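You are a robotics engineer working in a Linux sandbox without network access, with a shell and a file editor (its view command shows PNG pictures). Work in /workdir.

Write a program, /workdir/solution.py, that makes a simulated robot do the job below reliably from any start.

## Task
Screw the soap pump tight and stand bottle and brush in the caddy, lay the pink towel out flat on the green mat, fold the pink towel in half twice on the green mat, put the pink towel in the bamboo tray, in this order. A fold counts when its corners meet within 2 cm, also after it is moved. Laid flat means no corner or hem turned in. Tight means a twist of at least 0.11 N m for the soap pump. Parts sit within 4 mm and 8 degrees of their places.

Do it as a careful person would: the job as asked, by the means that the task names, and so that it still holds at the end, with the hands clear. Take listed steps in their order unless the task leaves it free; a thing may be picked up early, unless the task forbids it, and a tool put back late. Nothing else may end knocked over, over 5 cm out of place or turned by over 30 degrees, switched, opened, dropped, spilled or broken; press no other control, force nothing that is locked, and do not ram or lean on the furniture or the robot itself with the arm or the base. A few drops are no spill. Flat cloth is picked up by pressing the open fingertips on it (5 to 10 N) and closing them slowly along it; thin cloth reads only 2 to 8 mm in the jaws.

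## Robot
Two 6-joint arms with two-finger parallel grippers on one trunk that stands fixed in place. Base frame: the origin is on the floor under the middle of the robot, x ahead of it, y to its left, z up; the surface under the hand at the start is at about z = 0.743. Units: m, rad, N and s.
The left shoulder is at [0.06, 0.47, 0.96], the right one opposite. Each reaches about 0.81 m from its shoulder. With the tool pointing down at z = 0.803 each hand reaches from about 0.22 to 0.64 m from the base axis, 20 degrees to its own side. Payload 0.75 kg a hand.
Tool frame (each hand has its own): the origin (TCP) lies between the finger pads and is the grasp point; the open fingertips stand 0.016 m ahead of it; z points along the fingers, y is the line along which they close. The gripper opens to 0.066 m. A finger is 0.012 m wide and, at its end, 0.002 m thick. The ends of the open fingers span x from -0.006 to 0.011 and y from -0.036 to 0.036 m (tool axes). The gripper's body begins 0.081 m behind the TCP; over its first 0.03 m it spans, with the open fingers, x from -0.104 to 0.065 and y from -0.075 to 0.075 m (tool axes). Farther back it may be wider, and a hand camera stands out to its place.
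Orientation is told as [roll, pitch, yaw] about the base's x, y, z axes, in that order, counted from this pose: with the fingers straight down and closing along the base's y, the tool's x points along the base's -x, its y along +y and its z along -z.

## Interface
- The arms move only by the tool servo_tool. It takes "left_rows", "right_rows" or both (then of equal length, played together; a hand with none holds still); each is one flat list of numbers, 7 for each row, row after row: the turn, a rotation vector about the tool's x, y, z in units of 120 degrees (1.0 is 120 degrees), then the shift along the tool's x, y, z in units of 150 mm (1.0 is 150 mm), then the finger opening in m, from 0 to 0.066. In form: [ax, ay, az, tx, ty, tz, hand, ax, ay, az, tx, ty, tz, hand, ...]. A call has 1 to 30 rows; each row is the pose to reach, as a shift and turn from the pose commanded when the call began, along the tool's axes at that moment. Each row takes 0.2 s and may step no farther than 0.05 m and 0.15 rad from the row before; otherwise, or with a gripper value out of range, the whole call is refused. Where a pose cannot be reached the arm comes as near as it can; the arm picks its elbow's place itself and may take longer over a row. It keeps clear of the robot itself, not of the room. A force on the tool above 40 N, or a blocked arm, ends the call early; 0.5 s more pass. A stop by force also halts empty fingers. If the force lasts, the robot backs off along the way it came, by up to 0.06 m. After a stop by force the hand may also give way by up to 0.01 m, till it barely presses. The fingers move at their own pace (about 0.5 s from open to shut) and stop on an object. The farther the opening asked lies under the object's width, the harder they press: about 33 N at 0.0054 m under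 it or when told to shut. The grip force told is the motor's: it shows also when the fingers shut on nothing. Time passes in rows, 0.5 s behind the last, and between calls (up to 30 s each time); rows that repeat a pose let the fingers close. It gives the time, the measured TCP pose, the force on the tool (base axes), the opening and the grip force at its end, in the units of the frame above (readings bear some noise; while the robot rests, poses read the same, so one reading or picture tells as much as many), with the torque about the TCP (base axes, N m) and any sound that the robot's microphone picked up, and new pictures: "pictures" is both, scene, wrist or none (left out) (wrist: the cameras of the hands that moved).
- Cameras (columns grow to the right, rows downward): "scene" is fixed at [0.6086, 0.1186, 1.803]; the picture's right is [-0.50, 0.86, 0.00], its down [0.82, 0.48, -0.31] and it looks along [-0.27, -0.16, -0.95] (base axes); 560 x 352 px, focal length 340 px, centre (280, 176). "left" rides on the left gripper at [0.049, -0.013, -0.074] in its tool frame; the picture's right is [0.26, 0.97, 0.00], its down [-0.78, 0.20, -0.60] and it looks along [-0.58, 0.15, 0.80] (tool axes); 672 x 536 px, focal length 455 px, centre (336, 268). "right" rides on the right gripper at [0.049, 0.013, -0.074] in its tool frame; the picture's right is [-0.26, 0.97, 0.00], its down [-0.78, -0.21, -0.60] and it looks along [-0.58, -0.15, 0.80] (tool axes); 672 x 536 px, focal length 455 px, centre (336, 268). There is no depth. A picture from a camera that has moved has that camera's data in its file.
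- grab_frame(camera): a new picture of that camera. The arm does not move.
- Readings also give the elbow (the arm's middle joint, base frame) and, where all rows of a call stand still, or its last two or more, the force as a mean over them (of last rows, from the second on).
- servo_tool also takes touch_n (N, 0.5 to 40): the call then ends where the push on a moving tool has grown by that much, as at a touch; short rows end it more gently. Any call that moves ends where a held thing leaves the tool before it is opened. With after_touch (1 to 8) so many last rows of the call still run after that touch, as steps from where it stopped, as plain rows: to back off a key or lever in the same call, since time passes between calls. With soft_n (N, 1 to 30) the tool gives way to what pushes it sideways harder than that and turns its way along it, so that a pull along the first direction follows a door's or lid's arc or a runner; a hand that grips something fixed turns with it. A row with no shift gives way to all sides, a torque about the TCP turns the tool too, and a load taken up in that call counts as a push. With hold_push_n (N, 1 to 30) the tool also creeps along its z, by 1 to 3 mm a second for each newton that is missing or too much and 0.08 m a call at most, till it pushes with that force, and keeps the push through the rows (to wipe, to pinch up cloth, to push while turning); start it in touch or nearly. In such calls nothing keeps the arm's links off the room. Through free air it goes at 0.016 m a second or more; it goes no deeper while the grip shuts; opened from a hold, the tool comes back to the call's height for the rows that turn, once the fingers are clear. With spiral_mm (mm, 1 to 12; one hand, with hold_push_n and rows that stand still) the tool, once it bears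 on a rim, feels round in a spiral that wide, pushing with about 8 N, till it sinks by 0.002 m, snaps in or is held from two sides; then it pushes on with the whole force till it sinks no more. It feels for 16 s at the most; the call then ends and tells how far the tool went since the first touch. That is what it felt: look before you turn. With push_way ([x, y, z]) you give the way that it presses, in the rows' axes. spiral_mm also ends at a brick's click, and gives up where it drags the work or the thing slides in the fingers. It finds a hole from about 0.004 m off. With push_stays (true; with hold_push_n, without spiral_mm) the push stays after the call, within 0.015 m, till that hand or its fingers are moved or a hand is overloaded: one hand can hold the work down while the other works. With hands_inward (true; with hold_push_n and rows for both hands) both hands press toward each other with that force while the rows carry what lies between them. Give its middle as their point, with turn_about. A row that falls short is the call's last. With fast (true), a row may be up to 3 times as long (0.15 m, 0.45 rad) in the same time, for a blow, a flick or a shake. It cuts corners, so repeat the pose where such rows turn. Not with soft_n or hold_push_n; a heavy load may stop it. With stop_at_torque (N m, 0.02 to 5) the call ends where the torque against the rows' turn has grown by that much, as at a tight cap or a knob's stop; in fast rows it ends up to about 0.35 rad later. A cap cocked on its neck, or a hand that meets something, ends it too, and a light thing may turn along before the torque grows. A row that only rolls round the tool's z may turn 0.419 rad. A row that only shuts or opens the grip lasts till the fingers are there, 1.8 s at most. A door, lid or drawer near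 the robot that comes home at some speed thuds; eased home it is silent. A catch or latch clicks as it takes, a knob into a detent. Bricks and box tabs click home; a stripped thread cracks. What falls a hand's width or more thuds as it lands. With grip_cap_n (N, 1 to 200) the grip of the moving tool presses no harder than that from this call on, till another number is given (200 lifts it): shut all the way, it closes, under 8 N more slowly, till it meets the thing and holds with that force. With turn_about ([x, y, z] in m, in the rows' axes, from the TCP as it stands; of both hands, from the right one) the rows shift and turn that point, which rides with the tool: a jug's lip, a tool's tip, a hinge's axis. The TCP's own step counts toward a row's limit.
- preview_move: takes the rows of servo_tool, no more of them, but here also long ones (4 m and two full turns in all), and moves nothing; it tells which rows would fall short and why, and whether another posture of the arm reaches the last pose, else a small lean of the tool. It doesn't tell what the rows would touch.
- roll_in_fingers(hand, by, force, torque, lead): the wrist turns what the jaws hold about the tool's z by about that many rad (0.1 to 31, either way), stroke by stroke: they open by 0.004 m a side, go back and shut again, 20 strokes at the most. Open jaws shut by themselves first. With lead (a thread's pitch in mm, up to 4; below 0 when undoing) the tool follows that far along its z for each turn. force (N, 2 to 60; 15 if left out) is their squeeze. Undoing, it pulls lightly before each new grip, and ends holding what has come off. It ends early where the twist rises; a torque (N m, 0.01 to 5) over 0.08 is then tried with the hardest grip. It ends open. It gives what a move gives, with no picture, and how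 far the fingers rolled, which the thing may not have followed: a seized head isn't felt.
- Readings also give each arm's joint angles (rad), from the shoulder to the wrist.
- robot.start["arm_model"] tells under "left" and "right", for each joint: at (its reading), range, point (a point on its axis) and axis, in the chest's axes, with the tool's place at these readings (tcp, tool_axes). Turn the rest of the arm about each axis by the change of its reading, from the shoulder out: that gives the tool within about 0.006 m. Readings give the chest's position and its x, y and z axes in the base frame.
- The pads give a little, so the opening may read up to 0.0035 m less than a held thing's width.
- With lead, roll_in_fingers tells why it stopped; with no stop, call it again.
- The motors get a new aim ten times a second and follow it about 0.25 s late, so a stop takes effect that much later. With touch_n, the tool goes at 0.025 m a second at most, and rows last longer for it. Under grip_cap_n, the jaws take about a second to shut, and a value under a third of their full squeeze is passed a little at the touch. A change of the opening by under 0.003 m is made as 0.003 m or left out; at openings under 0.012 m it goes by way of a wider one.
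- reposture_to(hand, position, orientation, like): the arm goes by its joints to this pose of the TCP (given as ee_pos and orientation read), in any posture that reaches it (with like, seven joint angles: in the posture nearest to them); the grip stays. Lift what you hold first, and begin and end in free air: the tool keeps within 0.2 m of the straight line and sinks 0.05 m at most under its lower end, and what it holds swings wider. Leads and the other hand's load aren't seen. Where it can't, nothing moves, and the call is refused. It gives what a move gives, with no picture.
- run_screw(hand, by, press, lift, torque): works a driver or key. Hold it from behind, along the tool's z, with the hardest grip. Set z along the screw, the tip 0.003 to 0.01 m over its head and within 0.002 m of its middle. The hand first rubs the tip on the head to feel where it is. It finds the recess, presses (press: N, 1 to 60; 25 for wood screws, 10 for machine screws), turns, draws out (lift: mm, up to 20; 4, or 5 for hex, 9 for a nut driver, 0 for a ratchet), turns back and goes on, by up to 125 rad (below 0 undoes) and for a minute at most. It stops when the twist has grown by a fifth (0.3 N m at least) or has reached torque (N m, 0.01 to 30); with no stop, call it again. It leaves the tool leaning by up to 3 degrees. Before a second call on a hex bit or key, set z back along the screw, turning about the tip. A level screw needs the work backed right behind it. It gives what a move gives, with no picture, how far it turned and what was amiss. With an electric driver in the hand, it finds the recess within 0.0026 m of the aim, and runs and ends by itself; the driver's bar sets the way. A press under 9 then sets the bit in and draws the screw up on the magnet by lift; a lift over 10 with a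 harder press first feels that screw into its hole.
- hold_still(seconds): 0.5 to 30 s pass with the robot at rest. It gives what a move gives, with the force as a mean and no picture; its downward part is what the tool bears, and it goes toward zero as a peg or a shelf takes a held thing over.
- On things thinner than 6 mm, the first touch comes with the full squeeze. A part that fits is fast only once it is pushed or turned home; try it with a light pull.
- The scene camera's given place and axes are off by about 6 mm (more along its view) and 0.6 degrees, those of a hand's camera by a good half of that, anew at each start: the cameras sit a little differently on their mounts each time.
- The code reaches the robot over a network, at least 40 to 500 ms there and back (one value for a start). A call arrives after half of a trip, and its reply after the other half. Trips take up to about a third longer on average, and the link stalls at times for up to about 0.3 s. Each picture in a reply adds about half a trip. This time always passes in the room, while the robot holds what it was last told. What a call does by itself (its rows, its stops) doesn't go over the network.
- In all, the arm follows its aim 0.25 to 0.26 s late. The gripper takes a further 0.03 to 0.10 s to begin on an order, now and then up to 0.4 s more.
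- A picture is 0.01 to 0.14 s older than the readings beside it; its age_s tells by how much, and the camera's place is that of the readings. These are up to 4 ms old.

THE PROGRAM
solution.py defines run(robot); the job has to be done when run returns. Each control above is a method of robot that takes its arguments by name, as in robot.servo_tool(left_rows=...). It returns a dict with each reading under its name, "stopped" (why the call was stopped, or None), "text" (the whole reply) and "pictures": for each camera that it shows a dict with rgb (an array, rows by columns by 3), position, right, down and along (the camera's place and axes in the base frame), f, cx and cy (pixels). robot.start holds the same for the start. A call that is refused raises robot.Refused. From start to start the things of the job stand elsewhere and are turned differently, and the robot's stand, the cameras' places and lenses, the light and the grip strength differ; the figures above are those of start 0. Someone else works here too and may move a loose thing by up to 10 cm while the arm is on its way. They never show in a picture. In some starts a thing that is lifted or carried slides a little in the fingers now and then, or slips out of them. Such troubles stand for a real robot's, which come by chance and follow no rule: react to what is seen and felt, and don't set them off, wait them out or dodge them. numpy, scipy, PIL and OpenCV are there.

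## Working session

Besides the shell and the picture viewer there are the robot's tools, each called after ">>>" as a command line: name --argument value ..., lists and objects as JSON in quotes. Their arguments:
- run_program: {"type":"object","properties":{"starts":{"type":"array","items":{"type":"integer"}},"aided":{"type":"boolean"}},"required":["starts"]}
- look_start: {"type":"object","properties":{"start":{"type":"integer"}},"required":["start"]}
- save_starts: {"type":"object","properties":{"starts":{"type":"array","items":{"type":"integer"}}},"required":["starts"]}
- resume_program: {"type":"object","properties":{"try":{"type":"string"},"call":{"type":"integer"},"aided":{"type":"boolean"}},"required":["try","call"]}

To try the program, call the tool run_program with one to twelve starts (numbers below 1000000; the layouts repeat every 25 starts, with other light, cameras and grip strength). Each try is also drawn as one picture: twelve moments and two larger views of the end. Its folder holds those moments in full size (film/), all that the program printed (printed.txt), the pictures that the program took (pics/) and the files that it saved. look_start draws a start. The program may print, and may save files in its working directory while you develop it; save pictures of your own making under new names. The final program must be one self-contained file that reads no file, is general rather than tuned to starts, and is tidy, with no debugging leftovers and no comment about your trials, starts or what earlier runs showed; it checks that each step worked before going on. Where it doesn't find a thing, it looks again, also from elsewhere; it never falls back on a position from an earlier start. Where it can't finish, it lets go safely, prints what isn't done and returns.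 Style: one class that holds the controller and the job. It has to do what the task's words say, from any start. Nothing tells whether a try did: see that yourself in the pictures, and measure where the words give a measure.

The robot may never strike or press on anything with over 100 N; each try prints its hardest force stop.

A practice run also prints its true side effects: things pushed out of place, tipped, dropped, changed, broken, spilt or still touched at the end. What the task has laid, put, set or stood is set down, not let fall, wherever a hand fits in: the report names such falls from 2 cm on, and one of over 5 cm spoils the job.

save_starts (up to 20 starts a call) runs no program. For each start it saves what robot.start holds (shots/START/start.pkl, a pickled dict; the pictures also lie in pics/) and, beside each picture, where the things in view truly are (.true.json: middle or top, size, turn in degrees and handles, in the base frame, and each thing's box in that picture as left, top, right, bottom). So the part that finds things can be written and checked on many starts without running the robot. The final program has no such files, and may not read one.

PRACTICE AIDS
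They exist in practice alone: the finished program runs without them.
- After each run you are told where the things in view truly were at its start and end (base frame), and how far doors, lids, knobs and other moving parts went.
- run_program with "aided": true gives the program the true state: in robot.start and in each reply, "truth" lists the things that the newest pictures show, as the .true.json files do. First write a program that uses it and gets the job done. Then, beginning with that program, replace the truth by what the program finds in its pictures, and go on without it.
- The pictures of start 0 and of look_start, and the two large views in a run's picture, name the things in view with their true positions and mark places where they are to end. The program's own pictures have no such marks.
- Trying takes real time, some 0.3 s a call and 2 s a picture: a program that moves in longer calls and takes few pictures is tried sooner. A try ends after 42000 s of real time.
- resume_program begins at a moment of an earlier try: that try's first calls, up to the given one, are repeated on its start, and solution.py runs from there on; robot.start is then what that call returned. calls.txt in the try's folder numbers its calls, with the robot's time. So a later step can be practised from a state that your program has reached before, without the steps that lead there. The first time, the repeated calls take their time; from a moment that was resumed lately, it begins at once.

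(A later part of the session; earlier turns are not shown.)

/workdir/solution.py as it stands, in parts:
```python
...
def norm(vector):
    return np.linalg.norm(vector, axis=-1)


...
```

>>> run_program --starts '[1011,1012,1013,1014,1015,1016,1017,1018,1019,1020,1021,1022]'

```text
start 1011: the program ran to its end; ended at 542 s after 344 calls; force stops 0; side effects: none; picture: runs/040_start1011/film.png
truly, at the start (base frame, m): stone caddy middle [0.281, 0.33, 0.757], turned -104.0 degrees; soap bottle middle [0.437, 0.315, 0.794], turned 53.0 degrees; nail brush middle [0.52, 0.417, 0.773], turned 18.0 degrees; soap pump middle [0.413, 0.43, 0.761], turned -62.0 degrees; pink towel middle [0.642, -0.252, 0.767], its own corners [[0.628, -0.326, 0.743], [0.708, -0.266, 0.743], [0.676, -0.115, 0.743], [0.691, -0.308, 0.796]], 19% lying open; towel tray top [0.37, -0.395, 0.746], turned -90.0 degrees; bamboo tray middle [0.37, -0.395, 0.751], turned -90.0 degrees
truly, at the end (base frame, m): stone caddy middle [0.281, 0.33, 0.757], turned -104.0 degrees; soap bottle middle [0.31, 0.323, 0.804], turned 43.0 degrees; nail brush middle [0.246, 0.338, 0.783], turned 4.0 degrees; soap pump middle [0.311, 0.328, 0.867], turned 165.0 degrees; pink towel middle [0.353, -0.378, 0.763], its own corners [[0.458, -0.441, 0.768], [0.458, -0.434, 0.781], [0.462, -0.442, 0.753], [0.461, -0.442, 0.76]], 23% lying open; green mat top [0.38, -0.005, 0.743], turned -90.0 degrees; towel tray top [0.37, -0.395, 0.746], turned -90.0 degrees; bamboo tray middle [0.37, -0.395, 0.751], turned -90.0 degrees; teal t-shirt middle [0.436, 0.72, 0.742], its own corners (two of the hem, then the upper outer ends) [[0.205, 0.553, 0.742], [0.205, 0.886, 0.742],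 [0.551, 0.972, 0.743], [0.551, 0.468, 0.743]], the middle of its top edge [0.639, 0.72, 0.742], 100% lying open
Attempt 1 to screw the soap pump tight failed: the soap bottle slipped from the fingers.
The job is done.

start 1012: the program ran to its end; ended at 914 s after 471 calls; force stops 0; side effects: none; picture: runs/040_start1012/film.png
truly, at the start (base frame, m): stone caddy middle [0.285, 0.321, 0.757], turned -86.0 degrees; soap bottle middle [0.639, 0.296, 0.794], turned -24.0 degrees; nail brush middle [0.465, 0.352, 0.773], turned -86.0 degrees; soap pump middle [0.283, 0.43, 0.753], turned 84.0 degrees; pink towel middle [0.681, -0.224, 0.767], its own corners [[0.696, -0.299, 0.743], [0.747, -0.215, 0.743], [0.68, -0.087, 0.743], [0.667, -0.284, 0.807]], 19% lying open; green mat top [0.38, -0.005, 0.743], turned -90.0 degrees; towel tray top [0.37, -0.395, 0.746], turned -90.0 degrees; bamboo tray middle [0.37, -0.395, 0.751], turned -90.0 degrees
truly, at the end (base frame, m): stone caddy middle [0.285, 0.32, 0.757], turned -86.0 degrees; soap bottle middle [0.316, 0.322, 0.804], turned -124.0 degrees; nail brush middle [0.249, 0.317, 0.783], turned -60.0 degrees; soap pump middle [0.316, 0.317, 0.867], turned 2.0 degrees; pink towel middle [0.365, -0.382, 0.762], its own corners [[0.474, -0.445, 0.757], [0.469, -0.443, 0.749], [0.46, -0.451, 0.775], [0.473, -0.451, 0.767]], 24% lying open; green mat top [0.38, -0.005, 0.743], turned -90.0 degrees; towel tray top [0.37, -0.395, 0.746], turned -90.0 degrees; bamboo tray middle [0.37, -0.395, 0.751], turned -90.0 degrees; teal t-shirt middle [0.437, 0.72, 0.742], its own corners (two of the hem, then the upper outer ends) [[0.205, 0.553, 0.742], [0.205, 0.886, 0.742], [0.551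, 0.972, 0.743], [0.551, 0.467, 0.743]], the middle of its top edge [0.639, 0.72, 0.742], 100% lying open
Attempt 1 to put the towel in the tray failed: the corners of the towel in the tray lie 22 mm apart.
The job is done.

start 1013: the program ran to its end; ended at 1759 s after 919 calls; force stops 2, the hardest at 47 N; side effects: none; picture: runs/040_start1013/film.png
truly, at the start (base frame, m): stone caddy middle [0.299, 0.344, 0.757], turned -98.0 degrees; soap bottle middle [0.508, 0.331, 0.794], turned -138.0 degrees; nail brush middle [0.358, 0.471, 0.773], turned -120.0 degrees; soap pump middle [0.426, 0.366, 0.753], turned -118.0 degrees; pink towel middle [0.607, -0.299, 0.767], its own corners [[0.617, -0.377, 0.743], [0.676, -0.296, 0.743], [0.622, -0.164, 0.743], [0.613, -0.357, 0.795]], 19% lying open; green mat top [0.38, -0.005, 0.743], turned -90.0 degrees; towel tray top [0.37, -0.395, 0.746], turned -90.0 degrees
truly, at the end (base frame, m): stone caddy middle [0.299, 0.344, 0.757], turned -98.0 degrees; soap bottle middle [0.329, 0.34, 0.804], turned 118.0 degrees; nail brush middle [0.264, 0.348, 0.783], turned -133.0 degrees; soap pump middle [0.328, 0.335, 0.867], turned -10.0 degrees; pink towel middle [0.356, -0.382, 0.763], its own corners [[0.447, -0.452, 0.756], [0.458, -0.447, 0.75], [0.455, -0.457, 0.772], [0.462, -0.446, 0.772]], 24% lying open; green mat top [0.38, -0.005, 0.743], turned -90.0 degrees; towel tray top [0.37, -0.395, 0.746], turned -90.0 degrees; teal t-shirt middle [0.437, 0.72, 0.742], its own corners (two of the hem, then the upper outer ends) [[0.205, 0.553, 0.742], [0.205, 0.886, 0.742], [0.551, 0.972, 0.743], [0.551, 0.467, 0.743]], the middle of its top edge [0.639, 0.72, 0.742], 100%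 lying open; bamboo tray middle [0.37, -0.395, 0.751], turned -90.0 degrees
Attempt 1 to put the towel in the tray failed: the corners of the towel in the tray lie 22 mm apart.
Attempt 2 to put the towel in the tray failed: the lowest corner of the towel in the tray does not show.
Attempt 3 to fold the towel twice failed: the corners of the first fold do not meet.
A hand met something and was stopped after 1326 s.
Attempt 4 to put the towel in the tray failed: the corners of the towel in the tray lie 19 mm apart.
A hand met something and was stopped after 1602 s.
The job is done.

start 1014: the program ran to its end; ended at 178 s after 118 calls; force stops 0; side effects: none; picture: runs/040_start1014/film.png
truly, at the start (base frame, m): stone caddy middle [0.34, 0.373, 0.757], turned -91.0 degrees; soap bottle middle [0.708, 0.299, 0.794], turned -145.0 degrees; nail brush middle [0.279, 0.478, 0.773], turned -62.0 degrees; soap pump middle [0.469, 0.407, 0.753], turned -52.0 degrees; pink towel middle [0.629, -0.246, 0.768], its own corners [[0.637, -0.324, 0.743], [0.69, -0.237, 0.743], [0.624, -0.107, 0.744], [0.676, -0.242, 0.811]], 18% lying open; green mat top [0.43, 0.045, 0.743], turned -90.0 degrees; towel tray top [0.42, -0.345, 0.746], turned -90.0 degrees; bamboo tray middle [0.42, -0.345, 0.751], turned -90.0 degrees
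truly, at the end (base frame, m): stone caddy middle [0.34, 0.373, 0.757], turned -91.0 degrees; soap bottle middle [0.313, 0.031, 0.797], turned 170.0 degrees; nail brush middle [0.279, 0.478, 0.773], turned -62.0 degrees; soap pump middle [0.406, 0.152, 0.757], turned -58.0 degrees; pink towel middle [0.629, -0.246, 0.768], its own corners [[0.637, -0.324, 0.743], [0.69, -0.237, 0.743], [0.624, -0.107, 0.744], [0.676, -0.242, 0.811]], 18% lying open; green mat top [0.43, 0.045, 0.743], turned -90.0 degrees; towel tray top [0.42, -0.345, 0.746], turned -90.0 degrees; bamboo tray middle [0.42, -0.345, 0.751], turned -90.0 degrees; teal t-shirt middle [0.487, 0.77, 0.742], its own corners (two of the hem, then the upper outer ends) [[0.255, 0.603, 0.742], [0.255, 0.936, 0.742], [0.602, 1.022, 0.743], [0.601, 0.517, 0.743]], the middle of its top edge [0.689, 0.77, 0.742], 100% lying open
Attempt 1 to screw the soap pump tight failed: the soap pump slipped from the fingers.
Attempt 2 to screw the soap pump tight failed: there is no room to hold the soap pump.
Attempt 3 to screw the soap pump tight failed: there is no room to hold the soap pump.
Attempt 4 to screw the soap pump tight failed: there is no room to hold the soap pump.
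Stopped: 4 attempts have failed. Not done: screw the soap pump tight; stand the bottle in the caddy; stand the brush in the caddy; lay the towel out flat; fold the towel twice; put the towel in the tray.

start 1015: the program ran to its end; ended at 1110 s after 625 calls; force stops 0; side effects: none; picture: runs/040_start1015/film.png
truly, at the start (base frame, m): stone caddy middle [0.314, 0.31, 0.757], turned -91.0 degrees; soap bottle middle [0.529, 0.332, 0.794], turned -32.0 degrees; nail brush middle [0.412, 0.398, 0.773], turned -82.0 degrees; soap pump middle [0.426, 0.317, 0.753], turned 54.0 degrees; pink towel middle [0.634, -0.312, 0.767], its own corners [[0.642, -0.395, 0.743], [0.7, -0.311, 0.743], [0.638, -0.162, 0.743], [0.681, -0.355, 0.808]], 19% lying open; green mat top [0.38, -0.005, 0.743], turned -90.0 degrees; towel tray top [0.37, -0.395, 0.746], turned -90.0 degrees; bamboo tray middle [0.37, -0.395, 0.751], turned -90.0 degrees
truly, at the end (base frame, m): stone caddy middle [0.315, 0.31, 0.757], turned -91.0 degrees; soap bottle middle [0.344, 0.31, 0.804], turned -136.0 degrees; nail brush middle [0.279, 0.31, 0.783], turned 42.0 degrees; soap pump middle [0.344, 0.304, 0.867], turned -3.0 degrees; pink towel middle [0.35, -0.376, 0.764], its own corners [[0.462, -0.443, 0.778], [0.456, -0.449, 0.781], [0.45, -0.441, 0.753], [0.448, -0.44, 0.759]], 23% lying open; green mat top [0.38, -0.005, 0.743], turned -90.0 degrees; towel tray top [0.37, -0.395, 0.746], turned -90.0 degrees; teal t-shirt middle [0.437, 0.72, 0.742], its own corners (two of the hem, then the upper outer ends) [[0.205, 0.553, 0.742], [0.205, 0.886, 0.742], [0.551, 0.972, 0.743], [0.551, 0.467, 0.743]], the middle of its top edge [0.639, 0.72, 0.742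], 100% lying open; bamboo tray middle [0.37, -0.395, 0.751], turned -90.0 degrees
Attempt 1 to put the towel in the tray failed: a layer of the folded towel has turned over.
Attempt 2 to put the towel in the tray failed: the corners of the towel in the tray lie 21 mm apart.
The job is done.

start 1016: the program ran to its end; ended at 2179 s after 1125 calls; force stops 0; side effects: none; picture: runs/040_start1016/film.png
truly, at the start (base frame, m): stone caddy middle [0.307, 0.307, 0.757], turned 81.0 degrees; soap bottle middle [0.473, 0.308, 0.794], turned -139.0 degrees; nail brush middle [0.44, 0.415, 0.773], turned 90.0 degrees; soap pump middle [0.333, 0.4, 0.753], turned -29.0 degrees; pink towel middle [0.633, -0.321, 0.767], its own corners [[0.627, -0.395, 0.743], [0.703, -0.323, 0.743], [0.657, -0.184, 0.743], [0.689, -0.374, 0.798]], 19% lying open; green mat top [0.38, -0.005, 0.743], turned -90.0 degrees; towel tray top [0.37, -0.395, 0.746], turned -90.0 degrees
truly, at the end (base frame, m): stone caddy middle [0.307, 0.307, 0.757], turned 81.0 degrees; soap bottle middle [0.278, 0.312, 0.804], turned 110.0 degrees; nail brush middle [0.343, 0.302, 0.783], turned -49.0 degrees; soap pump middle [0.277, 0.306, 0.867], turned -13.0 degrees; pink towel middle [0.358, -0.377, 0.763], its own corners [[0.459, -0.443, 0.782], [0.47, -0.438, 0.766], [0.466, -0.441, 0.76], [0.464, -0.434, 0.754]], 23% lying open; green mat top [0.38, -0.005, 0.743], turned -90.0 degrees; towel tray top [0.375, -0.391, 0.746], turned -89.0 degrees; teal t-shirt middle [0.436, 0.72, 0.742], its own corners (two of the hem, then the upper outer ends) [[0.205, 0.553, 0.742], [0.205, 0.886, 0.742], [0.551, 0.972, 0.743], [0.551, 0.468, 0.743]], the middle of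 its top edge [0.639, 0.72, 0.742], 100% lying open; bamboo tray middle [0.375, -0.391, 0.751], turned -89.0 degrees
Attempt 1 to screw the soap pump tight failed: the soap pump slipped from the fingers.
Attempt 1 to put the towel in the tray failed: the lowest corner of the towel in the tray does not show.
Attempt 2 to fold the towel twice failed: the corners of the folded towel lie 24 mm apart.
Attempt 3 to lay the towel out flat failed: the towel's corner could not be taken.
Attempt 4 to put the towel in the tray failed: the lowest corner of the towel in the tray does not show.
Attempt 5 to put the towel in the tray failed: the lowest corner of the towel in the tray does not show.
Attempt 6 to lay the towel out flat failed: the towel slipped from the fingers.
The job is done.

start 1017: the program ran to its end; ended at 1021 s after 558 calls; force stops 0; side effects: none; picture: runs/040_start1017/film.png
truly, at the start (base frame, m): stone caddy middle [0.285, 0.326, 0.757], turned -92.0 degrees; soap bottle middle [0.431, 0.406, 0.794], turned 30.0 degrees; nail brush middle [0.274, 0.441, 0.773], turned 152.0 degrees; soap pump middle [0.542, 0.303, 0.753], turned 37.0 degrees; pink towel middle [0.683, -0.228, 0.766], its own corners [[0.681, -0.305, 0.743], [0.757, -0.234, 0.743], [0.709, -0.09, 0.743], [0.727, -0.267, 0.814]], 20% lying open; green mat top [0.38, -0.005, 0.743], turned -90.0 degrees; towel tray top [0.37, -0.395, 0.746], turned -90.0 degrees
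truly, at the end (base frame, m): stone caddy middle [0.285, 0.326, 0.757], turned -92.0 degrees; soap bottle middle [0.315, 0.325, 0.804], turned -85.0 degrees; nail brush middle [0.248, 0.326, 0.783], turned 140.0 degrees; soap pump middle [0.315, 0.32, 0.867], turned -3.0 degrees; pink towel middle [0.362, -0.384, 0.762], its own corners [[0.458, -0.459, 0.77], [0.465, -0.447, 0.772], [0.462, -0.456, 0.758], [0.47, -0.453, 0.749]], 24% lying open; green mat top [0.38, -0.005, 0.743], turned -90.0 degrees; towel tray top [0.37, -0.395, 0.746], turned -90.0 degrees; bamboo tray middle [0.37, -0.395, 0.751], turned -90.0 degrees; teal t-shirt middle [0.437, 0.72, 0.742], its own corners (two of the hem, then the upper outer ends) [[0.205, 0.553, 0.742], [0.205, 0.886, 0.742], [0.551, 0.972, 0.743], [0.551, 0.467, 0.743]], the middle of its top edge [0.639, 0.72, 0.742], 100% lying open
Attempt 1 to put the towel in the tray failed: a layer of the folded towel has turned over.
Attempt 2 to fold the towel twice failed: the corners of the first fold do not meet.
The job is done.

start 1018: the program ran to its end; ended at 575 s after 377 calls; force stops 0; side effects: none; picture: runs/040_start1018/film.png
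truly, at the start (base frame, m): stone caddy middle [0.345, 0.356, 0.757], turned -90.0 degrees; soap bottle middle [0.676, 0.25, 0.794], turned 120.0 degrees; nail brush middle [0.333, 0.453, 0.773], turned -26.0 degrees; soap pump middle [0.52, 0.427, 0.753], turned -47.0 degrees; pink towel middle [0.667, -0.233, 0.768], its own corners [[0.648, -0.311, 0.743], [0.733, -0.251, 0.743], [0.711, -0.102, 0.743], [0.715, -0.249, 0.802]], 18% lying open; green mat top [0.43, 0.045, 0.743], turned -90.0 degrees; towel tray top [0.42, -0.345, 0.746], turned -90.0 degrees; bamboo tray middle [0.42, -0.345, 0.751], turned -90.0 degrees
truly, at the end (base frame, m): stone caddy middle [0.346, 0.356, 0.757], turned -90.0 degrees; soap bottle middle [0.376, 0.357, 0.804], turned 21.0 degrees; nail brush middle [0.31, 0.355, 0.783], turned 14.0 degrees; soap pump middle [0.376, 0.351, 0.867], turned 0.0 degrees; pink towel middle [0.419, -0.329, 0.761], its own corners [[0.532, -0.396, 0.761], [0.52, -0.399, 0.771], [0.524, -0.398, 0.75], [0.518, -0.396, 0.756]], 25% lying open; green mat top [0.43, 0.045, 0.743], turned -90.0 degrees; towel tray top [0.42, -0.345, 0.746], turned -90.0 degrees; bamboo tray middle [0.42, -0.345, 0.751], turned -90.0 degrees; teal t-shirt middle [0.487, 0.77, 0.742], its own corners (two of the hem, then the upper outer ends) [[0.255, 0.603, 0.742], [0.255, 0.936, 0.742], [0.602, 1.022, 0.743], [0.601, 0.517, 0.743]], the middle of its top edge [0.689, 0.77, 0.742], 100% lying open
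The job is done.

start 1019: the program ran to its end; ended at 698 s after 379 calls; force stops 0; side effects: none; picture: runs/040_start1019/film.png
truly, at the start (base frame, m): stone caddy middle [0.343, 0.373, 0.757], turned -104.0 degrees; soap bottle middle [0.567, 0.356, 0.794], turned 103.0 degrees; nail brush middle [0.478, 0.4, 0.773], turned -144.0 degrees; soap pump middle [0.664, 0.331, 0.753], turned 89.0 degrees; pink towel middle [0.655, -0.254, 0.768], its own corners [[0.643, -0.333, 0.743], [0.724, -0.269, 0.743], [0.697, -0.121, 0.743], [0.691, -0.294, 0.807]], 18% lying open; green mat top [0.43, 0.045, 0.743], turned -90.0 degrees; towel tray top [0.42, -0.345, 0.746], turned -90.0 degrees; bamboo tray middle [0.42, -0.345, 0.751], turned -90.0 degrees
truly, at the end (base frame, m): stone caddy middle [0.343, 0.373, 0.757], turned -104.0 degrees; soap bottle middle [0.373, 0.367, 0.804], turned -5.0 degrees; nail brush middle [0.308, 0.381, 0.783], turned -32.0 degrees; soap pump middle [0.372, 0.361, 0.867], turned -14.0 degrees; pink towel middle [0.405, -0.332, 0.763], its own corners [[0.504, -0.398, 0.782], [0.516, -0.399, 0.774], [0.509, -0.398, 0.758], [0.509, -0.386, 0.749]], 23% lying open; green mat top [0.43, 0.045, 0.743], turned -90.0 degrees; towel tray top [0.42, -0.345, 0.746], turned -90.0 degrees; bamboo tray middle [0.42, -0.345, 0.751], turned -90.0 degrees; teal t-shirt middle [0.486, 0.77, 0.742], its own corners (two of the hem, then the upper outer ends) [[0.255, 0.603, 0.742], [0.255, 0.936, 0.742], [0.601, 1.022, 0.743], [0.601, 0.518, 0.743]], the middle of its top edge [0.689, 0.77, 0.742], 100% lying open
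Attempt 1 to stand the bottle in the caddy failed: the soap bottle with its pump slipped from the fingers.
The job is done.

start 1020: the program ran to its end; ended at 826 s after 478 calls; force stops 0; side effects: none; picture: runs/040_start1020/film.png
truly, at the start (base frame, m): stone caddy middle [0.278, 0.308, 0.757], turned -91.0 degrees; soap bottle middle [0.511, 0.362, 0.794], turned 86.0 degrees; nail brush middle [0.461, 0.29, 0.773], turned 165.0 degrees; soap pump middle [0.405, 0.4, 0.753], turned -11.0 degrees; pink towel middle [0.57, -0.314, 0.768], its own corners [[0.572, -0.39, 0.743], [0.637, -0.315, 0.743], [0.592, -0.172, 0.743], [0.602, -0.285, 0.804]], 19% lying open; green mat top [0.38, -0.005, 0.743], turned -90.0 degrees; towel tray top [0.37, -0.395, 0.746], turned -90.0 degrees; bamboo tray middle [0.37, -0.395, 0.751], turned -90.0 degrees
truly, at the end (base frame, m): stone caddy middle [0.278, 0.308, 0.757], turned -91.0 degrees; soap bottle middle [0.309, 0.307, 0.804], turned -20.0 degrees; nail brush middle [0.243, 0.309, 0.783], turned -169.0 degrees; soap pump middle [0.309, 0.302, 0.867], turned 0.0 degrees; pink towel middle [0.363, -0.391, 0.763], its own corners [[0.471, -0.446, 0.754], [0.473, -0.442, 0.769], [0.47, -0.444, 0.778], [0.471, -0.449, 0.797]], 23% lying open; green mat top [0.38, -0.005, 0.743], turned -90.0 degrees; towel tray top [0.37, -0.395, 0.746], turned -90.0 degrees; bamboo tray middle [0.37, -0.395, 0.751], turned -90.0 degrees; teal t-shirt middle [0.436, 0.72, 0.742], its own corners (two of the hem, then the upper outer ends) [[0.205, 0.553, 0.742], [0.205, 0.886, 0.742], [0.551, 0.972, 0.743], [0.551, 0.468, 0.743]], the middle of its top edge [0.639, 0.72, 0.742], 100% lying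 open
Attempt 1 to put the towel in the tray failed: the corners of the towel in the tray lie 21 mm apart.
The job is done.

start 1021: the program ran to its end; ended at 2337 s after 1128 calls; force stops 0; side effects: none; picture: runs/040_start1021/film.png
truly, at the start (base frame, m): stone caddy middle [0.3, 0.315, 0.757], turned -90.0 degrees; soap bottle middle [0.506, 0.377, 0.794], turned -5.0 degrees; nail brush middle [0.311, 0.402, 0.773], turned 138.0 degrees; soap pump middle [0.431, 0.367, 0.753], turned -26.0 degrees; pink towel middle [0.601, -0.303, 0.768], its own corners [[0.599, -0.38, 0.743], [0.673, -0.305, 0.743], [0.609, -0.157, 0.743], [0.649, -0.348, 0.814]], 19% lying open; green mat top [0.38, -0.005, 0.743], turned -90.0 degrees; towel tray top [0.37, -0.395, 0.746], turned -90.0 degrees; bamboo tray middle [0.37, -0.395, 0.751], turned -90.0 degrees
truly, at the end (base frame, m): stone caddy middle [0.3, 0.315, 0.757], turned -90.0 degrees; soap bottle middle [0.331, 0.315, 0.804], turned -112.0 degrees; nail brush middle [0.265, 0.314, 0.783], turned -166.0 degrees; soap pump middle [0.331, 0.309, 0.867], turned -1.0 degrees; pink towel middle [0.366, -0.384, 0.761], its own corners [[0.474, -0.453, 0.759], [0.466, -0.45, 0.749], [0.461, -0.463, 0.767], [0.474, -0.451, 0.765]], 25% lying open; green mat top [0.38, -0.005, 0.743], turned -90.0 degrees; towel tray top [0.37, -0.395, 0.746], turned -90.0 degrees; bamboo tray middle [0.37, -0.395, 0.751], turned -90.0 degrees; teal t-shirt middle [0.437, 0.72, 0.742], its own corners (two of the hem, then the upper outer ends) [[0.205, 0.553, 0.742], [0.205, 0.886, 0.742], [0.551, 0.972, 0.743], [0.551, 0.467, 0.743]], the middle of its top edge [0.639, 0.72, 0.742], 100%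 lying open
Attempt 1 to put the towel in the tray failed: the lowest corner of the towel in the tray does not show.
Attempt 2 to lay the towel out flat failed: the towel's corners were not found.
Attempt 3 to fold the towel twice failed: the corners of the folded towel lie 27 mm apart.
Attempt 4 to fold the towel twice failed: the corners of the folded towel lie 26 mm apart.
Attempt 5 to put the towel in the tray failed: a layer of the folded towel has turned over.
The job is done.

start 1022: the program ran to its end; ended at 596 s after 357 calls; force stops 0; side effects: none; picture: runs/040_start1022/film.png
truly, at the start (base frame, m): stone caddy middle [0.329, 0.428, 0.757], turned -113.0 degrees; soap bottle middle [0.46, 0.36, 0.794], turned -74.0 degrees; nail brush middle [0.576, 0.469, 0.773], turned 123.0 degrees; soap pump middle [0.565, 0.376, 0.753], turned 47.0 degrees; pink towel middle [0.564, -0.245, 0.768], its own corners [[0.531, -0.343, 0.743], [0.627, -0.268, 0.743], [0.642, -0.131, 0.743], [0.533, -0.315, 0.799]], 20% lying open; green mat top [0.38, 0.045, 0.743], turned -90.0 degrees; towel tray top [0.37, -0.345, 0.746], turned -90.0 degrees; bamboo tray middle [0.37, -0.345, 0.751], turned -90.0 degrees
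truly, at the end (base frame, m): stone caddy middle [0.329, 0.428, 0.757], turned -113.0 degrees; soap bottle middle [0.357, 0.416, 0.804], turned -24.0 degrees; nail brush middle [0.296, 0.442, 0.783], turned 100.0 degrees; soap pump middle [0.36, 0.421, 0.867], turned 154.0 degrees; pink towel middle [0.363, -0.334, 0.762], its own corners [[0.465, -0.397, 0.778], [0.464, -0.405, 0.769], [0.464, -0.406, 0.763], [0.468, -0.399, 0.756]], 24% lying open; green mat top [0.38, 0.045, 0.743], turned -90.0 degrees; towel tray top [0.37, -0.345, 0.746], turned -90.0 degrees; teal t-shirt middle [0.437, 0.77, 0.742], its own corners (two of the hem, then the upper outer ends) [[0.205, 0.603, 0.742], [0.205, 0.936, 0.742], [0.552, 1.022, 0.743], [0.551, 0.517, 0.743]], the middle of its top edge [0.639, 0.77, 0.742], 100% lying open; bamboo tray middle [0.37, -0.345, 0.751], turned -90.0 degrees
The job is done.
```

```bash
cd /workdir; cmp dev/final_040.py solution.py && echo same; python3 - <<'EOF'
import numpy as np
C={1011:[[0.458,-0.441,0.768],[0.458,-0.434,0.781],[0.462,-0.442,0.753],[0.461,-0.442,0.76]],
1012:[[0.474,-0.445,0.757],[0.469,-0.443,0.749],[0.46,-0.451,0.775],[0.473,-0.451,0.767]],
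1013:[[0.447,-0.452,0.756],[0.458,-0.447,0.75],[0.455,-0.457,0.772],[0.462,-0.446,0.772]],
1015:[[0.462,-0.443,0.778],[0.456,-0.449,0.781],[0.45,-0.441,0.753],[0.448,-0.44,0.759]],
1016:[[0.459,-0.443,0.782],[0.47,-0.438,0.766],[0.466,-0.441,0.76],[0.464,-0.434,0.754]],
1017:[[0.458,-0.459,0.77],[0.465,-0.447,0.772],[0.462,-0.456,0.758],[0.47,-0.453,0.749]],
1018:[[0.532,-0.396,0.761],[0.52,-0.399,0.771],[0.524,-0.398,0.75],[0.518,-0.396,0.756]],
1019:[[0.504,-0.398,0.782],[0.516,-0.399,0.774],[0.509,-0.398,0.758],[0.509,-0.386,0.749]],
1020:[[0.471,-0.446,0.754],[0.473,-0.442,0.769],[0.47,-0.444,0.778],[0.471,-0.449,0.797]],
1021:[[0.474,-0.453,0.759],[0.466,-0.45,0.749],[0.461,-0.463,0.767],[0.474,-0.451,0.765]],
1022:[[0.465,-0.397,0.778],[0.464,-0.405,0.769],[0.464,-0.406,0.763],[0.468,-0.399,0.756]]}
for k,c in C.items():
    c=np.array(c); print(k,'xy %.1f'%(1000*np.linalg.norm(c[:,None,:2]-c[:,:2],axis=-1).max()),'3d %.1f'%(1000*np.linalg.norm(c[:,None]-c,axis=-1).max()))
EOF
ls runs/040_start1014/pics | tr '\n' ' '; tail -40 runs/040_start1014/calls.txt
```

```text
same
1011 xy 8.9 3d 29.4
1012 xy 15.2 3d 28.7
1013 xy 16.2 3d 24.4
1015 xy 14.3 3d 29.7
1016 xy 12.1 3d 29.8
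1017 xy 13.9 3d 24.9
1018 xy 14.0 3d 21.4
1019 xy 14.8 3d 35.5
1020 xy 7.3 3d 43.1
1021 xy 17.7 3d 22.8
1022 xy 9.1 3d 22.3
000_left.json 000_left.png 000_right.json 000_right.png 000_scene.json 000_scene.png 006_left.json 006_left.png 007_right.json 007_right.png 009_left.json 009_left.png 010_right.json 010_right.png 013_left.json 013_left.png 014_right.json 014_right.png 016_left.json 016_left.png 017_right.json 017_right.png 020_left.json 020_left.png 021_right.json 021_right.png 024_scene.json 024_scene.png 025_scene.json 025_scene.png 027_left.json 027_left.png 031_left.json 031_left.png 033_left.json 033_left.png 036_left.json 036_left.png 057_left.json 057_left.png 061_left.json 061_left.png 063_left.json 063_left.png 066_left.json 066_left.png 081_left.json 081_left.png 086_left.json 086_left.png 103_left.json 103_left.png 105_left.json 105_left.png 109_left.json 109_left.png 115_left.json 115_left.png 117_left.json 117_left.png 121_left.json 121_left.png 127_left.json 127_left.png 129_left.json 129_left.png 133_left.json 133_left.png 79 110.3 s servo_tool
80 111.8 s servo_tool
81 112.9 s servo_tool
82 115.3 s servo_tool
83 116.1 s reposture_to
84 116.9 s servo_tool
85 117.0 s grab_frame
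86 119.0 s servo_tool
87 119.1 s grab_frame
88 125.0 s servo_tool
89 126.4 s servo_tool
90 126.5 s grab_frame
91 129.4 s servo_tool
92 130.8 s servo_tool
93 131.5 s servo_tool
94 135.5 s servo_tool
95 135.6 s grab_frame
96 137.7 s servo_tool
97 137.8 s grab_frame
98 143.3 s servo_tool
99 144.5 s servo_tool
100 144.6 s grab_frame
101 147.5 s servo_tool
102 149.1 s servo_tool
103 149.9 s servo_tool
104 153.8 s servo_tool
105 153.9 s grab_frame
106 156.0 s servo_tool
107 156.1 s grab_frame
108 161.7 s servo_tool
109 162.9 s servo_tool
110 162.9 s grab_frame
111 165.4 s servo_tool
112 166.8 s servo_tool
113 167.9 s servo_tool
114 168.9 s servo_tool
115 175.5 s servo_tool
116 176.7 s servo_tool
117 177.4 s servo_tool
118 178.3 s servo_tool
```

View /workdir/runs/040_start1014/film.png

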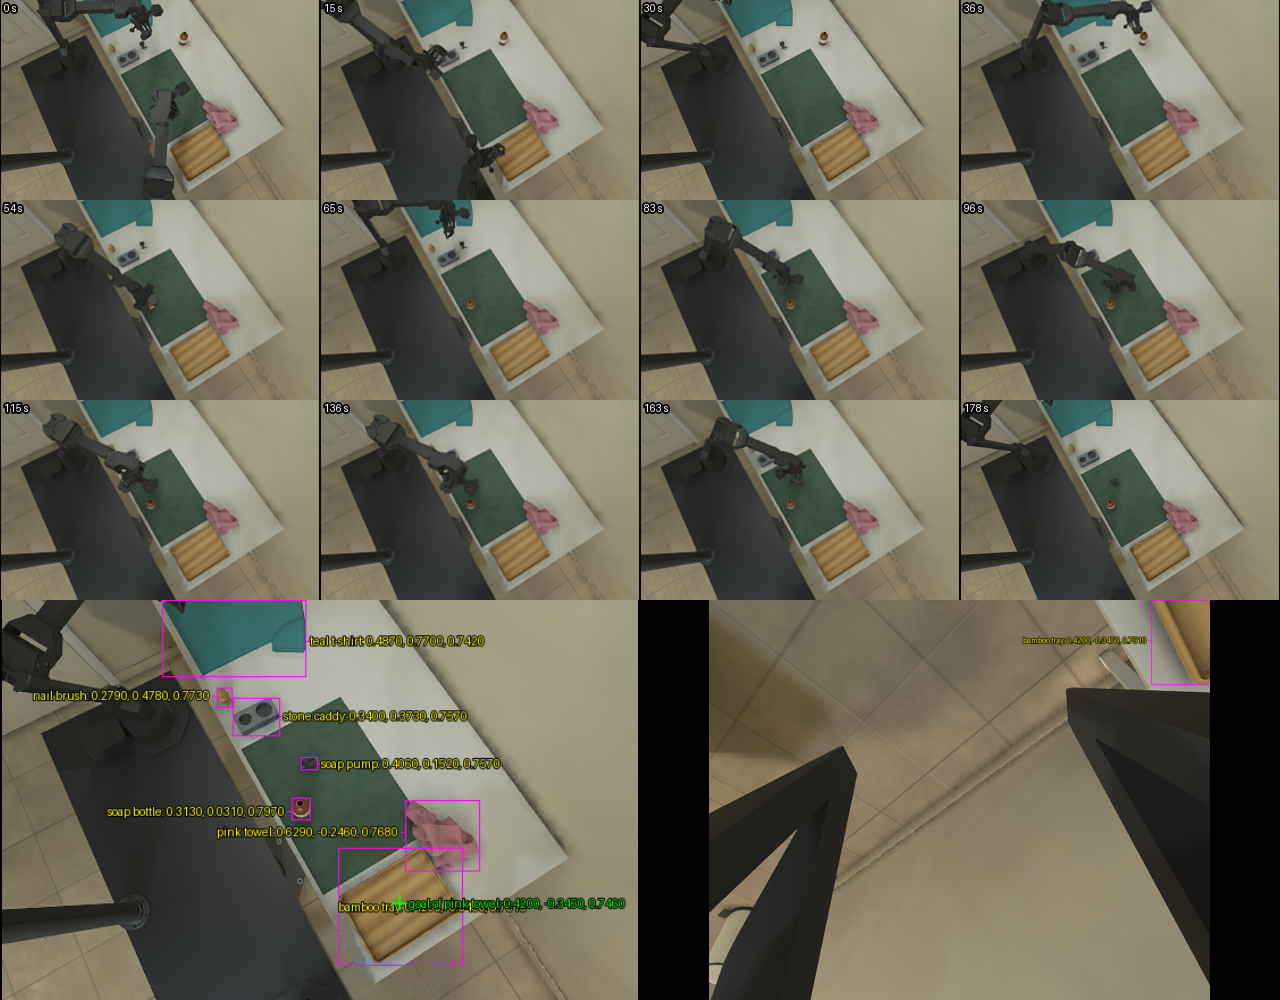

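```bash
cd /workdir; cat /tmp/w1.py; python3 /tmp/w1.py 040_start1014 57,61,63,66,81,86,103,105,109,115,117,121,127,129,133 5 0.45; sed -n 50,92p runs/040_start1014/calls.txt | tr '\n' ';'; sed -n 140,281p dev/src/b_things.py
```

```text
import sys,glob; sys.path.insert(0,'/workdir/dev')
from pk import *
run=sys.argv[1]; ims=[]
for n in sys.argv[2].split(','):
    for p in sorted(glob.glob(f'/workdir/runs/{run}/pics/%03d_*.png'%int(n))):
        im=cv2.imread(p)[...,::-1].copy()
        if 'scene' in p: im=cv2.resize(im,None,fx=1.2,fy=1.2)
        cv2.putText(im,p.split('/')[-1][:-4],(5,25),0,.8,(255,255,0),2); ims.append(im)
tile(ims,int(sys.argv[3]),float(sys.argv[4]))
50 70.2 s grab_frame;51 71.0 s servo_tool;52 71.1 s grab_frame;53 72.0 s servo_tool;54 73.5 s servo_tool;55 73.6 s grab_frame;56 74.5 s servo_tool;57 75.2 s servo_tool;58 76.0 s servo_tool;59 78.8 s servo_tool;60 83.0 s servo_tool;61 83.7 s servo_tool;62 85.1 s servo_tool;63 87.9 s servo_tool;64 89.3 s servo_tool;65 90.5 s servo_tool;66 91.7 s servo_tool;67 91.7 s grab_frame;68 94.0 s servo_tool;69 95.6 s servo_tool;70 96.9 s servo_tool;71 97.0 s grab_frame;72 97.9 s servo_tool;73 98.7 s servo_tool;74 101.8 s servo_tool;75 106.0 s servo_tool;76 107.2 s servo_tool;77 107.9 s servo_tool;78 108.7 s servo_tool;79 110.3 s servo_tool;80 111.8 s servo_tool;81 112.9 s servo_tool;82 115.3 s servo_tool;83 116.1 s reposture_to;84 116.9 s servo_tool;85 117.0 s grab_frame;86 119.0 s servo_tool;87 119.1 s grab_frame;88 125.0 s servo_tool;89 126.4 s servo_tool;90 126.5 s grab_frame;91 129.4 s servo_tool;92 130.8 s servo_tool;    mask = np.zeros(view.rgb.shape[:2], np.uint8)
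    for _, pixels in hulls(view, parts):
        cv2.fillConvexPoly(mask, np.int32(np.clip(pixels, -2000, 2000) * 8), 1, shift=3)
    return mask > 0


def contour(view, parts):
    """Points along the outline of a body, and the outward direction of each in the picture."""
    shapes, points, normals = list(hulls(view, parts)), [], []
    for corners, pixels in shapes:
        corners, pixels = np.vstack([corners, corners[:1]]), np.vstack([pixels, pixels[:1]])
        steps = np.diff(pixels, axis=0)
        marks = np.r_[0, np.cumsum(norm(steps))]
        along = np.arange(0.5, marks[-1], max(2.5, marks[-1] / 120))
        edge = np.searchsorted(marks, along) - 1
        spots = corners[edge] + (corners[edge + 1] - corners[edge]) * ((along - marks[edge]) / norm(steps)[edge])[:, None]
        outward = unit(steps[edge])[:, ::-1] * [1, -1]
        free = [all(cv2.pointPolygonTest(hull, tuple(pixel), False) < 0 for _, hull in shapes)
                for pixel in project(view, spots) + 2 * outward]
        points.append(spots[free])
        normals.append(outward[free])
    return np.vstack(points), np.vstack(normals)


def fit_outline(view, shape, pose, spread, hidden=False, reach=0.008):
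    """Moves a shape's pose until its outline lies on the edges in a picture.

    Returns the pose and the share of the visible outline that met an edge."""
    image = np.log(cv2.GaussianBlur(view.rgb.astype(np.float32), (0, 0), 0.8) + 8) @ np.float32(shape.contrast)
    parts, cover = parts_in_view(shape, pose)
    hidden = (finger_mask(view) | hidden | silhouette(view, [placed(pose, part) for part in cover])).astype(np.float32)
    centre, axes, change = placed(pose, shape.middle), pose[1], np.zeros(6)

    def moved(x):
        turned = turn(x[3:]) @ axes
        return centre + x[:3] - turned @ shape.middle, turned

    for reach in np.maximum(np.array([reach, reach / 2, 0.002, 0.001]) * view.f / norm(centre - view.position), 2):
        groups = [parts] + [[hole] for hole in shape.holes]
        points, normals = map(np.vstack, zip(*(contour(view, [placed(pose, part) for part in group]) for group in groups)))
        pixels, steps = project(view, points), np.arange(-reach - 1, reach + 1.1, 0.5)
        across = pixels[:, None] + normals[:, None] * steps[:, None]
        fall = -(np.gradient(sample(image, across), axis=1) * (sample(hidden, across) == 0))[:, 1:-1]
        visible = within(image, pixels, 4) & (sample(hidden, pixels) == 0)
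        good = visible & (fall.max(1) > 0.015)
        found = pixels + normals * (steps[1] + 0.5 * peak_places(fall))[:, None]
        local = (points - pose[0]) @ pose[1]

        def misfit(x):
            return np.sum((project(view, placed(moved(x), local)) - found) * normals, 1)[good]

        def robust(x):
            values = 3 * misfit(x) / reach
            return np.r_[5 * x / spread, np.sign(values) * reach / 3 * np.sqrt(np.log1p(values ** 2))]

        change = least_squares(robust, change, x_scale=spread, max_nfev=12).x
        pose = moved(change)
    return pose, np.sum(np.abs(misfit(change)) < reach) / max(visible.sum(), 0.3 * len(points))


def ground_height(mat, point):
    return MAT_Z if np.all(np.abs(((point - at_height(mat, 0)) @ about_z(mat[2]))[:2]) < MAT_HALF) else TABLE_Z


def centroid(mask):
    moments = cv2.moments(mask.view(np.uint8), True)
    return np.array([moments["m10"], moments["m01"]]) / max(moments["m00"], 1)


def showing(view, shape, pose):
    """The pixels in which a thing shows its own colour."""
    mask = np.zeros(view.rgb.shape[:2], bool)
    parts = [(placed(pose, part), own) for group, own in zip(parts_in_view(shape, pose), (True, False)) for part in group]
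    for part, own in sorted(parts, key=lambda part: -norm(part[0].mean(0) - view.position)):
        mask[silhouette(view, [part])] = own
    return mask


def match_blob(view, shape, poses, blob, visible, mat):
    """These resting poses, moved so that a thing's silhouette lies on a blob, each after its overlap with it."""
    pixel, area, options = centroid(blob), np.count_nonzero(blob), []
    middle = np.vstack(parts_in_view(shape, poses[0])[0]).mean(0)
    for origin, axes in poses:
        height = placed((origin, axes), middle)[2]
        height += ground_height(mat, on_plane(view, pixel, TABLE_Z + height))
        spot = on_plane(view, pixel, height)
        drawn = showing(view, shape, (spot - axes @ middle, axes)) & visible
        on_table = 0.2 < spot[0] < 0.84 and (-0.6 if shape is TRAY else -0.27) < spot[1] < 0.62
        if not (on_table and 0.4 < np.count_nonzero(drawn) / area < 2.5):
            break
        pose = on_plane(view, 2 * pixel - centroid(drawn), height) - axes @ middle, axes
        drawn = showing(view, shape, pose) & visible
        options.append((np.count_nonzero(drawn & blob) / np.count_nonzero(drawn | blob), pose))
    return options


def best_matches(matches, least):
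    """The four matches that overlap most, among those that differ from each other."""
    chosen = []
    for overlap, pose in sorted(matches, key=lambda match: -match[0]):
        if overlap > least and len(chosen) < 4 and not any(alike(pose, other, 0.004, 0.4) for _, other in chosen):
            chosen.append((overlap, pose))
    return chosen


def find(view, shape, mat, hidden=False, fallen=False):
    """The pose of a thing that rests on the table in a picture, or None. The label parts a fallen bottle's colour."""
    visible, options = ~(finger_mask(view) | hidden), []
    bright, red, blue = colours(view.rgb, view.white, 0.7)
    for poses in shape.poses[:1 + fallen]:
        parted, matches = shape.masks is amber and not stands(poses[0]), []
        for mask in shape.masks(bright, red, blue):
            found = map(silhouette_of, blobs(opened(mask & visible, 3 if view.name == "scene" else 5), 25)[:12])
            found = [blob for blob in found if shape.masks is not amber or np.median(red[blob]) > 0.3]
            joined = (np.any(pieces, 0) for count in (2, 3) for pieces in combinations(found[:4], count))
            for blob in joined if parted else found:
                matches += match_blob(view, shape, poses, blob, visible, mat)
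        options += best_matches(matches, 0.45 if parted else 0.55)
    if shape is CADDY:
        options += [(overlap, (pose[0], pose[1] @ about_z(np.pi))) for overlap, pose in options]
    fits = [(overlap, *fit_outline(view, shape, pose, ON_TABLE, hidden)) for overlap, pose in options]
    _, pose, quality = max(fits, key=lambda fit: fit[0] + 2 * fit[2], default=(0, None, 0))
    find.fits = fits  #dev
    return pose if quality > 0.6 else None


def silhouette_of(blob):
    return cv2.fillPoly(np.zeros(blob.shape, np.uint8), [np.int32(outline(blob))], 1) > 0


def facing_nozzle(view, foot):
    """The axes of an upright pump, from where the colour of its head reaches out beyond its round parts."""
    foot = fit_outline(view, ROUND_PUMP, (foot, np.eye(3)), CLOSE_BY / 2, reach=0.004)[0][0]
    bright, red, blue = colours(view.rgb, view.white)
    image = np.dstack([np.log(bright), 4 * red, 4 * blue])
    difference = image - np.median(sample(image, project(view, foot + lathed((5, 42.8)))), 0)
    body = silhouette(view, [foot + part * [1.13, 1.13, 1] for part in ROUND_PUMP.parts + [lathed((15.7, -4), (15.7, 0))]])
    likeness = np.clip(0.6 - norm(np.maximum(difference, [0, -9, -9])), -0.1, 0.3) * ~(finger_mask(view) | body)
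    frames = [about_z(angle) for angle in np.radians(np.arange(0, 360, 8))]
    scores = [likeness[silhouette(view, [placed((foot, axes), PUMP.parts[-1])])].sum() for axes in frames]
    return frames[np.argmax(gaussian_filter1d(scores, 1.0, mode="wrap"))]
```

View /workdir/dev/m1.png

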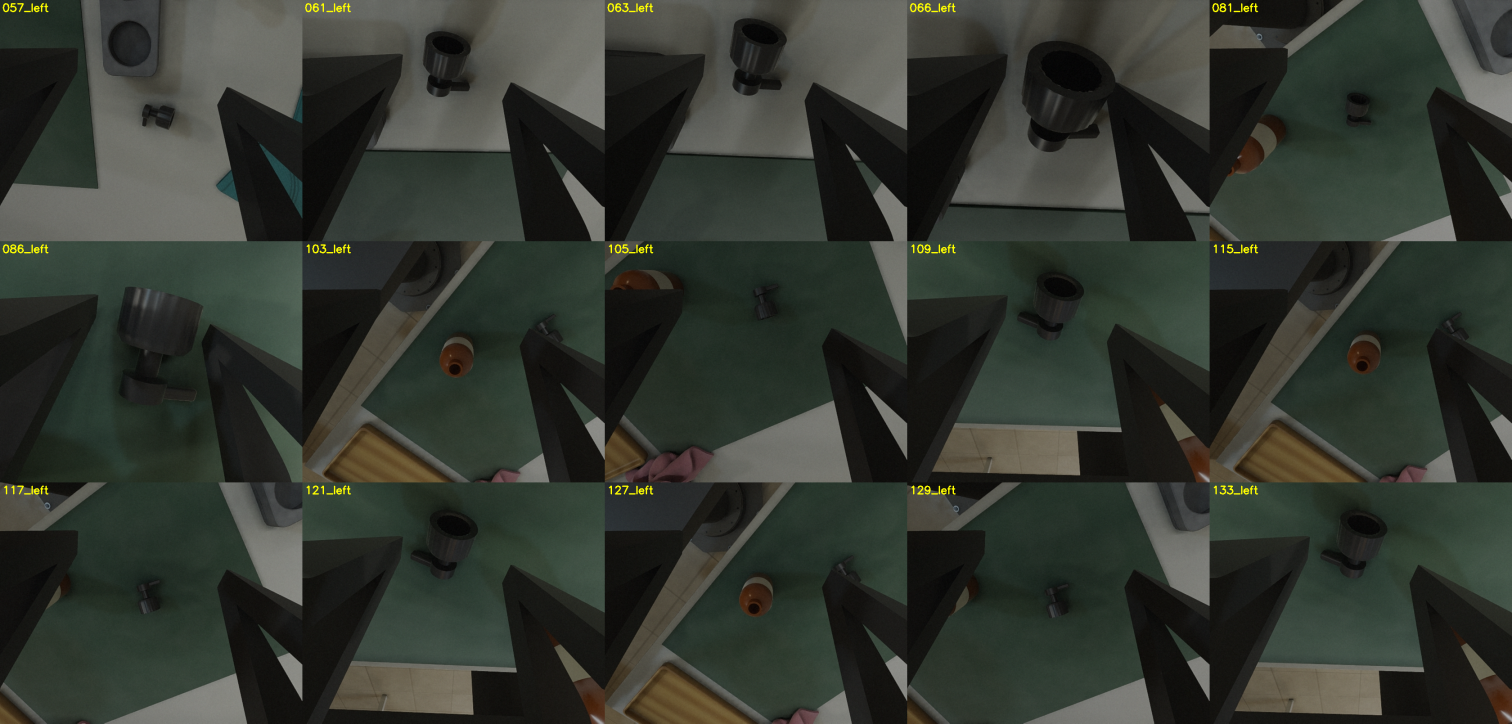

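>>> save_starts --starts '[1014]'

```text
shots/1014: start.pkl, pics/000_scene.true.json, pics/000_right.true.json, pics/000_left.true.json
```

```bash
cd /workdir; cat runs/040_start1014/pics/109_left.json; echo; cat dev/pk.py; ls /tmp/*.py | tr '\n' ' '; cat dev/strip.py
```

```text
{"position": [0.4722, 0.1469, 0.9065], "right": [0.0489, -0.9986, 0.0224], "down": [-0.7923, -0.0251, 0.6097], "along": [-0.6082, -0.0476, -0.7923], "f": 455.1, "cx": 336.0, "cy": 268.0, "age_s": 0.034}
import sys,pickle,cv2,numpy as np
sys.path.insert(0,'/workdir/dev')
from lib import *
def load(run):
    vs=pickle.load(open(f'/workdir/runs/{run}/views.pkl','rb')); out=[]
    for d in vs:
        v=SimpleNamespace(**d); v.rgb=cv2.imread(f'/workdir/runs/{run}/v/%03d_%s.png'%(v.n,v.name))[...,::-1].copy(); out.append(v)
    return out
def tile(ims,cols,scale=1.0,out='/workdir/dev/m1.png'):
    h=max(i.shape[0] for i in ims); w=max(i.shape[1] for i in ims); rows=-(-len(ims)//cols)
    M=np.zeros((rows*h,cols*w,3),np.uint8)
    for k,i in enumerate(ims): M[k//cols*h:k//cols*h+i.shape[0],k%cols*w:k%cols*w+i.shape[1]]=i
    cv2.imwrite(out,cv2.resize(M,None,fx=scale,fy=scale,interpolation=cv2.INTER_AREA)[...,::-1])
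def mm(v): return np.round(np.asarray(v)*1000,1)
/tmp/a.py /tmp/b.py /tmp/c.py /tmp/e.py /tmp/e1.py /tmp/e2.py /tmp/e3.py /tmp/e4.py /tmp/e40.py /tmp/e41.py /tmp/ed1.py /tmp/ed2.py /tmp/ed3.py /tmp/f.py /tmp/f1.py /tmp/f2.py /tmp/f3.py /tmp/f4.py /tmp/fd.py /tmp/fl.py /tmp/ft.py /tmp/g.py /tmp/g1.py /tmp/g2.py /tmp/h.py /tmp/h1.py /tmp/h2.py /tmp/h3.py /tmp/hl.py /tmp/k1.py /tmp/k2.py /tmp/k3.py /tmp/k4.py /tmp/k5.py /tmp/lint.py /tmp/n1.py /tmp/n2.py /tmp/new_c.py /tmp/p1.py /tmp/p2.py /tmp/p3.py /tmp/p4.py /tmp/q1.py /tmp/q2.py /tmp/q3.py /tmp/r1.py /tmp/r2.py /tmp/rel.py /tmp/rel2.py /tmp/rel3.py /tmp/s.py /tmp/sh.py /tmp/t.py /tmp/t2.py /tmp/t3.py /tmp/t4.py /tmp/t5.py /tmp/tr.py /tmp/tr2.py /tmp/u1.py /tmp/u2.py /tmp/v.py /tmp/w1.py /tmp/w2.py /tmp/w3.py /tmp/x1.py /tmp/x2.py /tmp/x3.py /tmp/x4.py /tmp/x5.py /tmp/x6.py /tmp/y1.py /tmp/y2.py /tmp/y3.py /tmp/y4.py /tmp/z1.py /tmp/z10.py /tmp/z11.py /tmp/z12.py /tmp/z13.py /tmp/z14.py /tmp/z2.py /tmp/z3.py /tmp/z4.py /tmp/z5.py /tmp/z6.py /tmp/z7.py /tmp/z8.py /tmp/z9.py import re,sys
out=[]
for l in sys.stdin:
    if l.rstrip().endswith('#dev') or re.match(r'\s*self\.(say|seen|truth_line|state|tw|mark)\(',l): continue
    out.append(l)
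sys.stdout.write(''.join(out))
```

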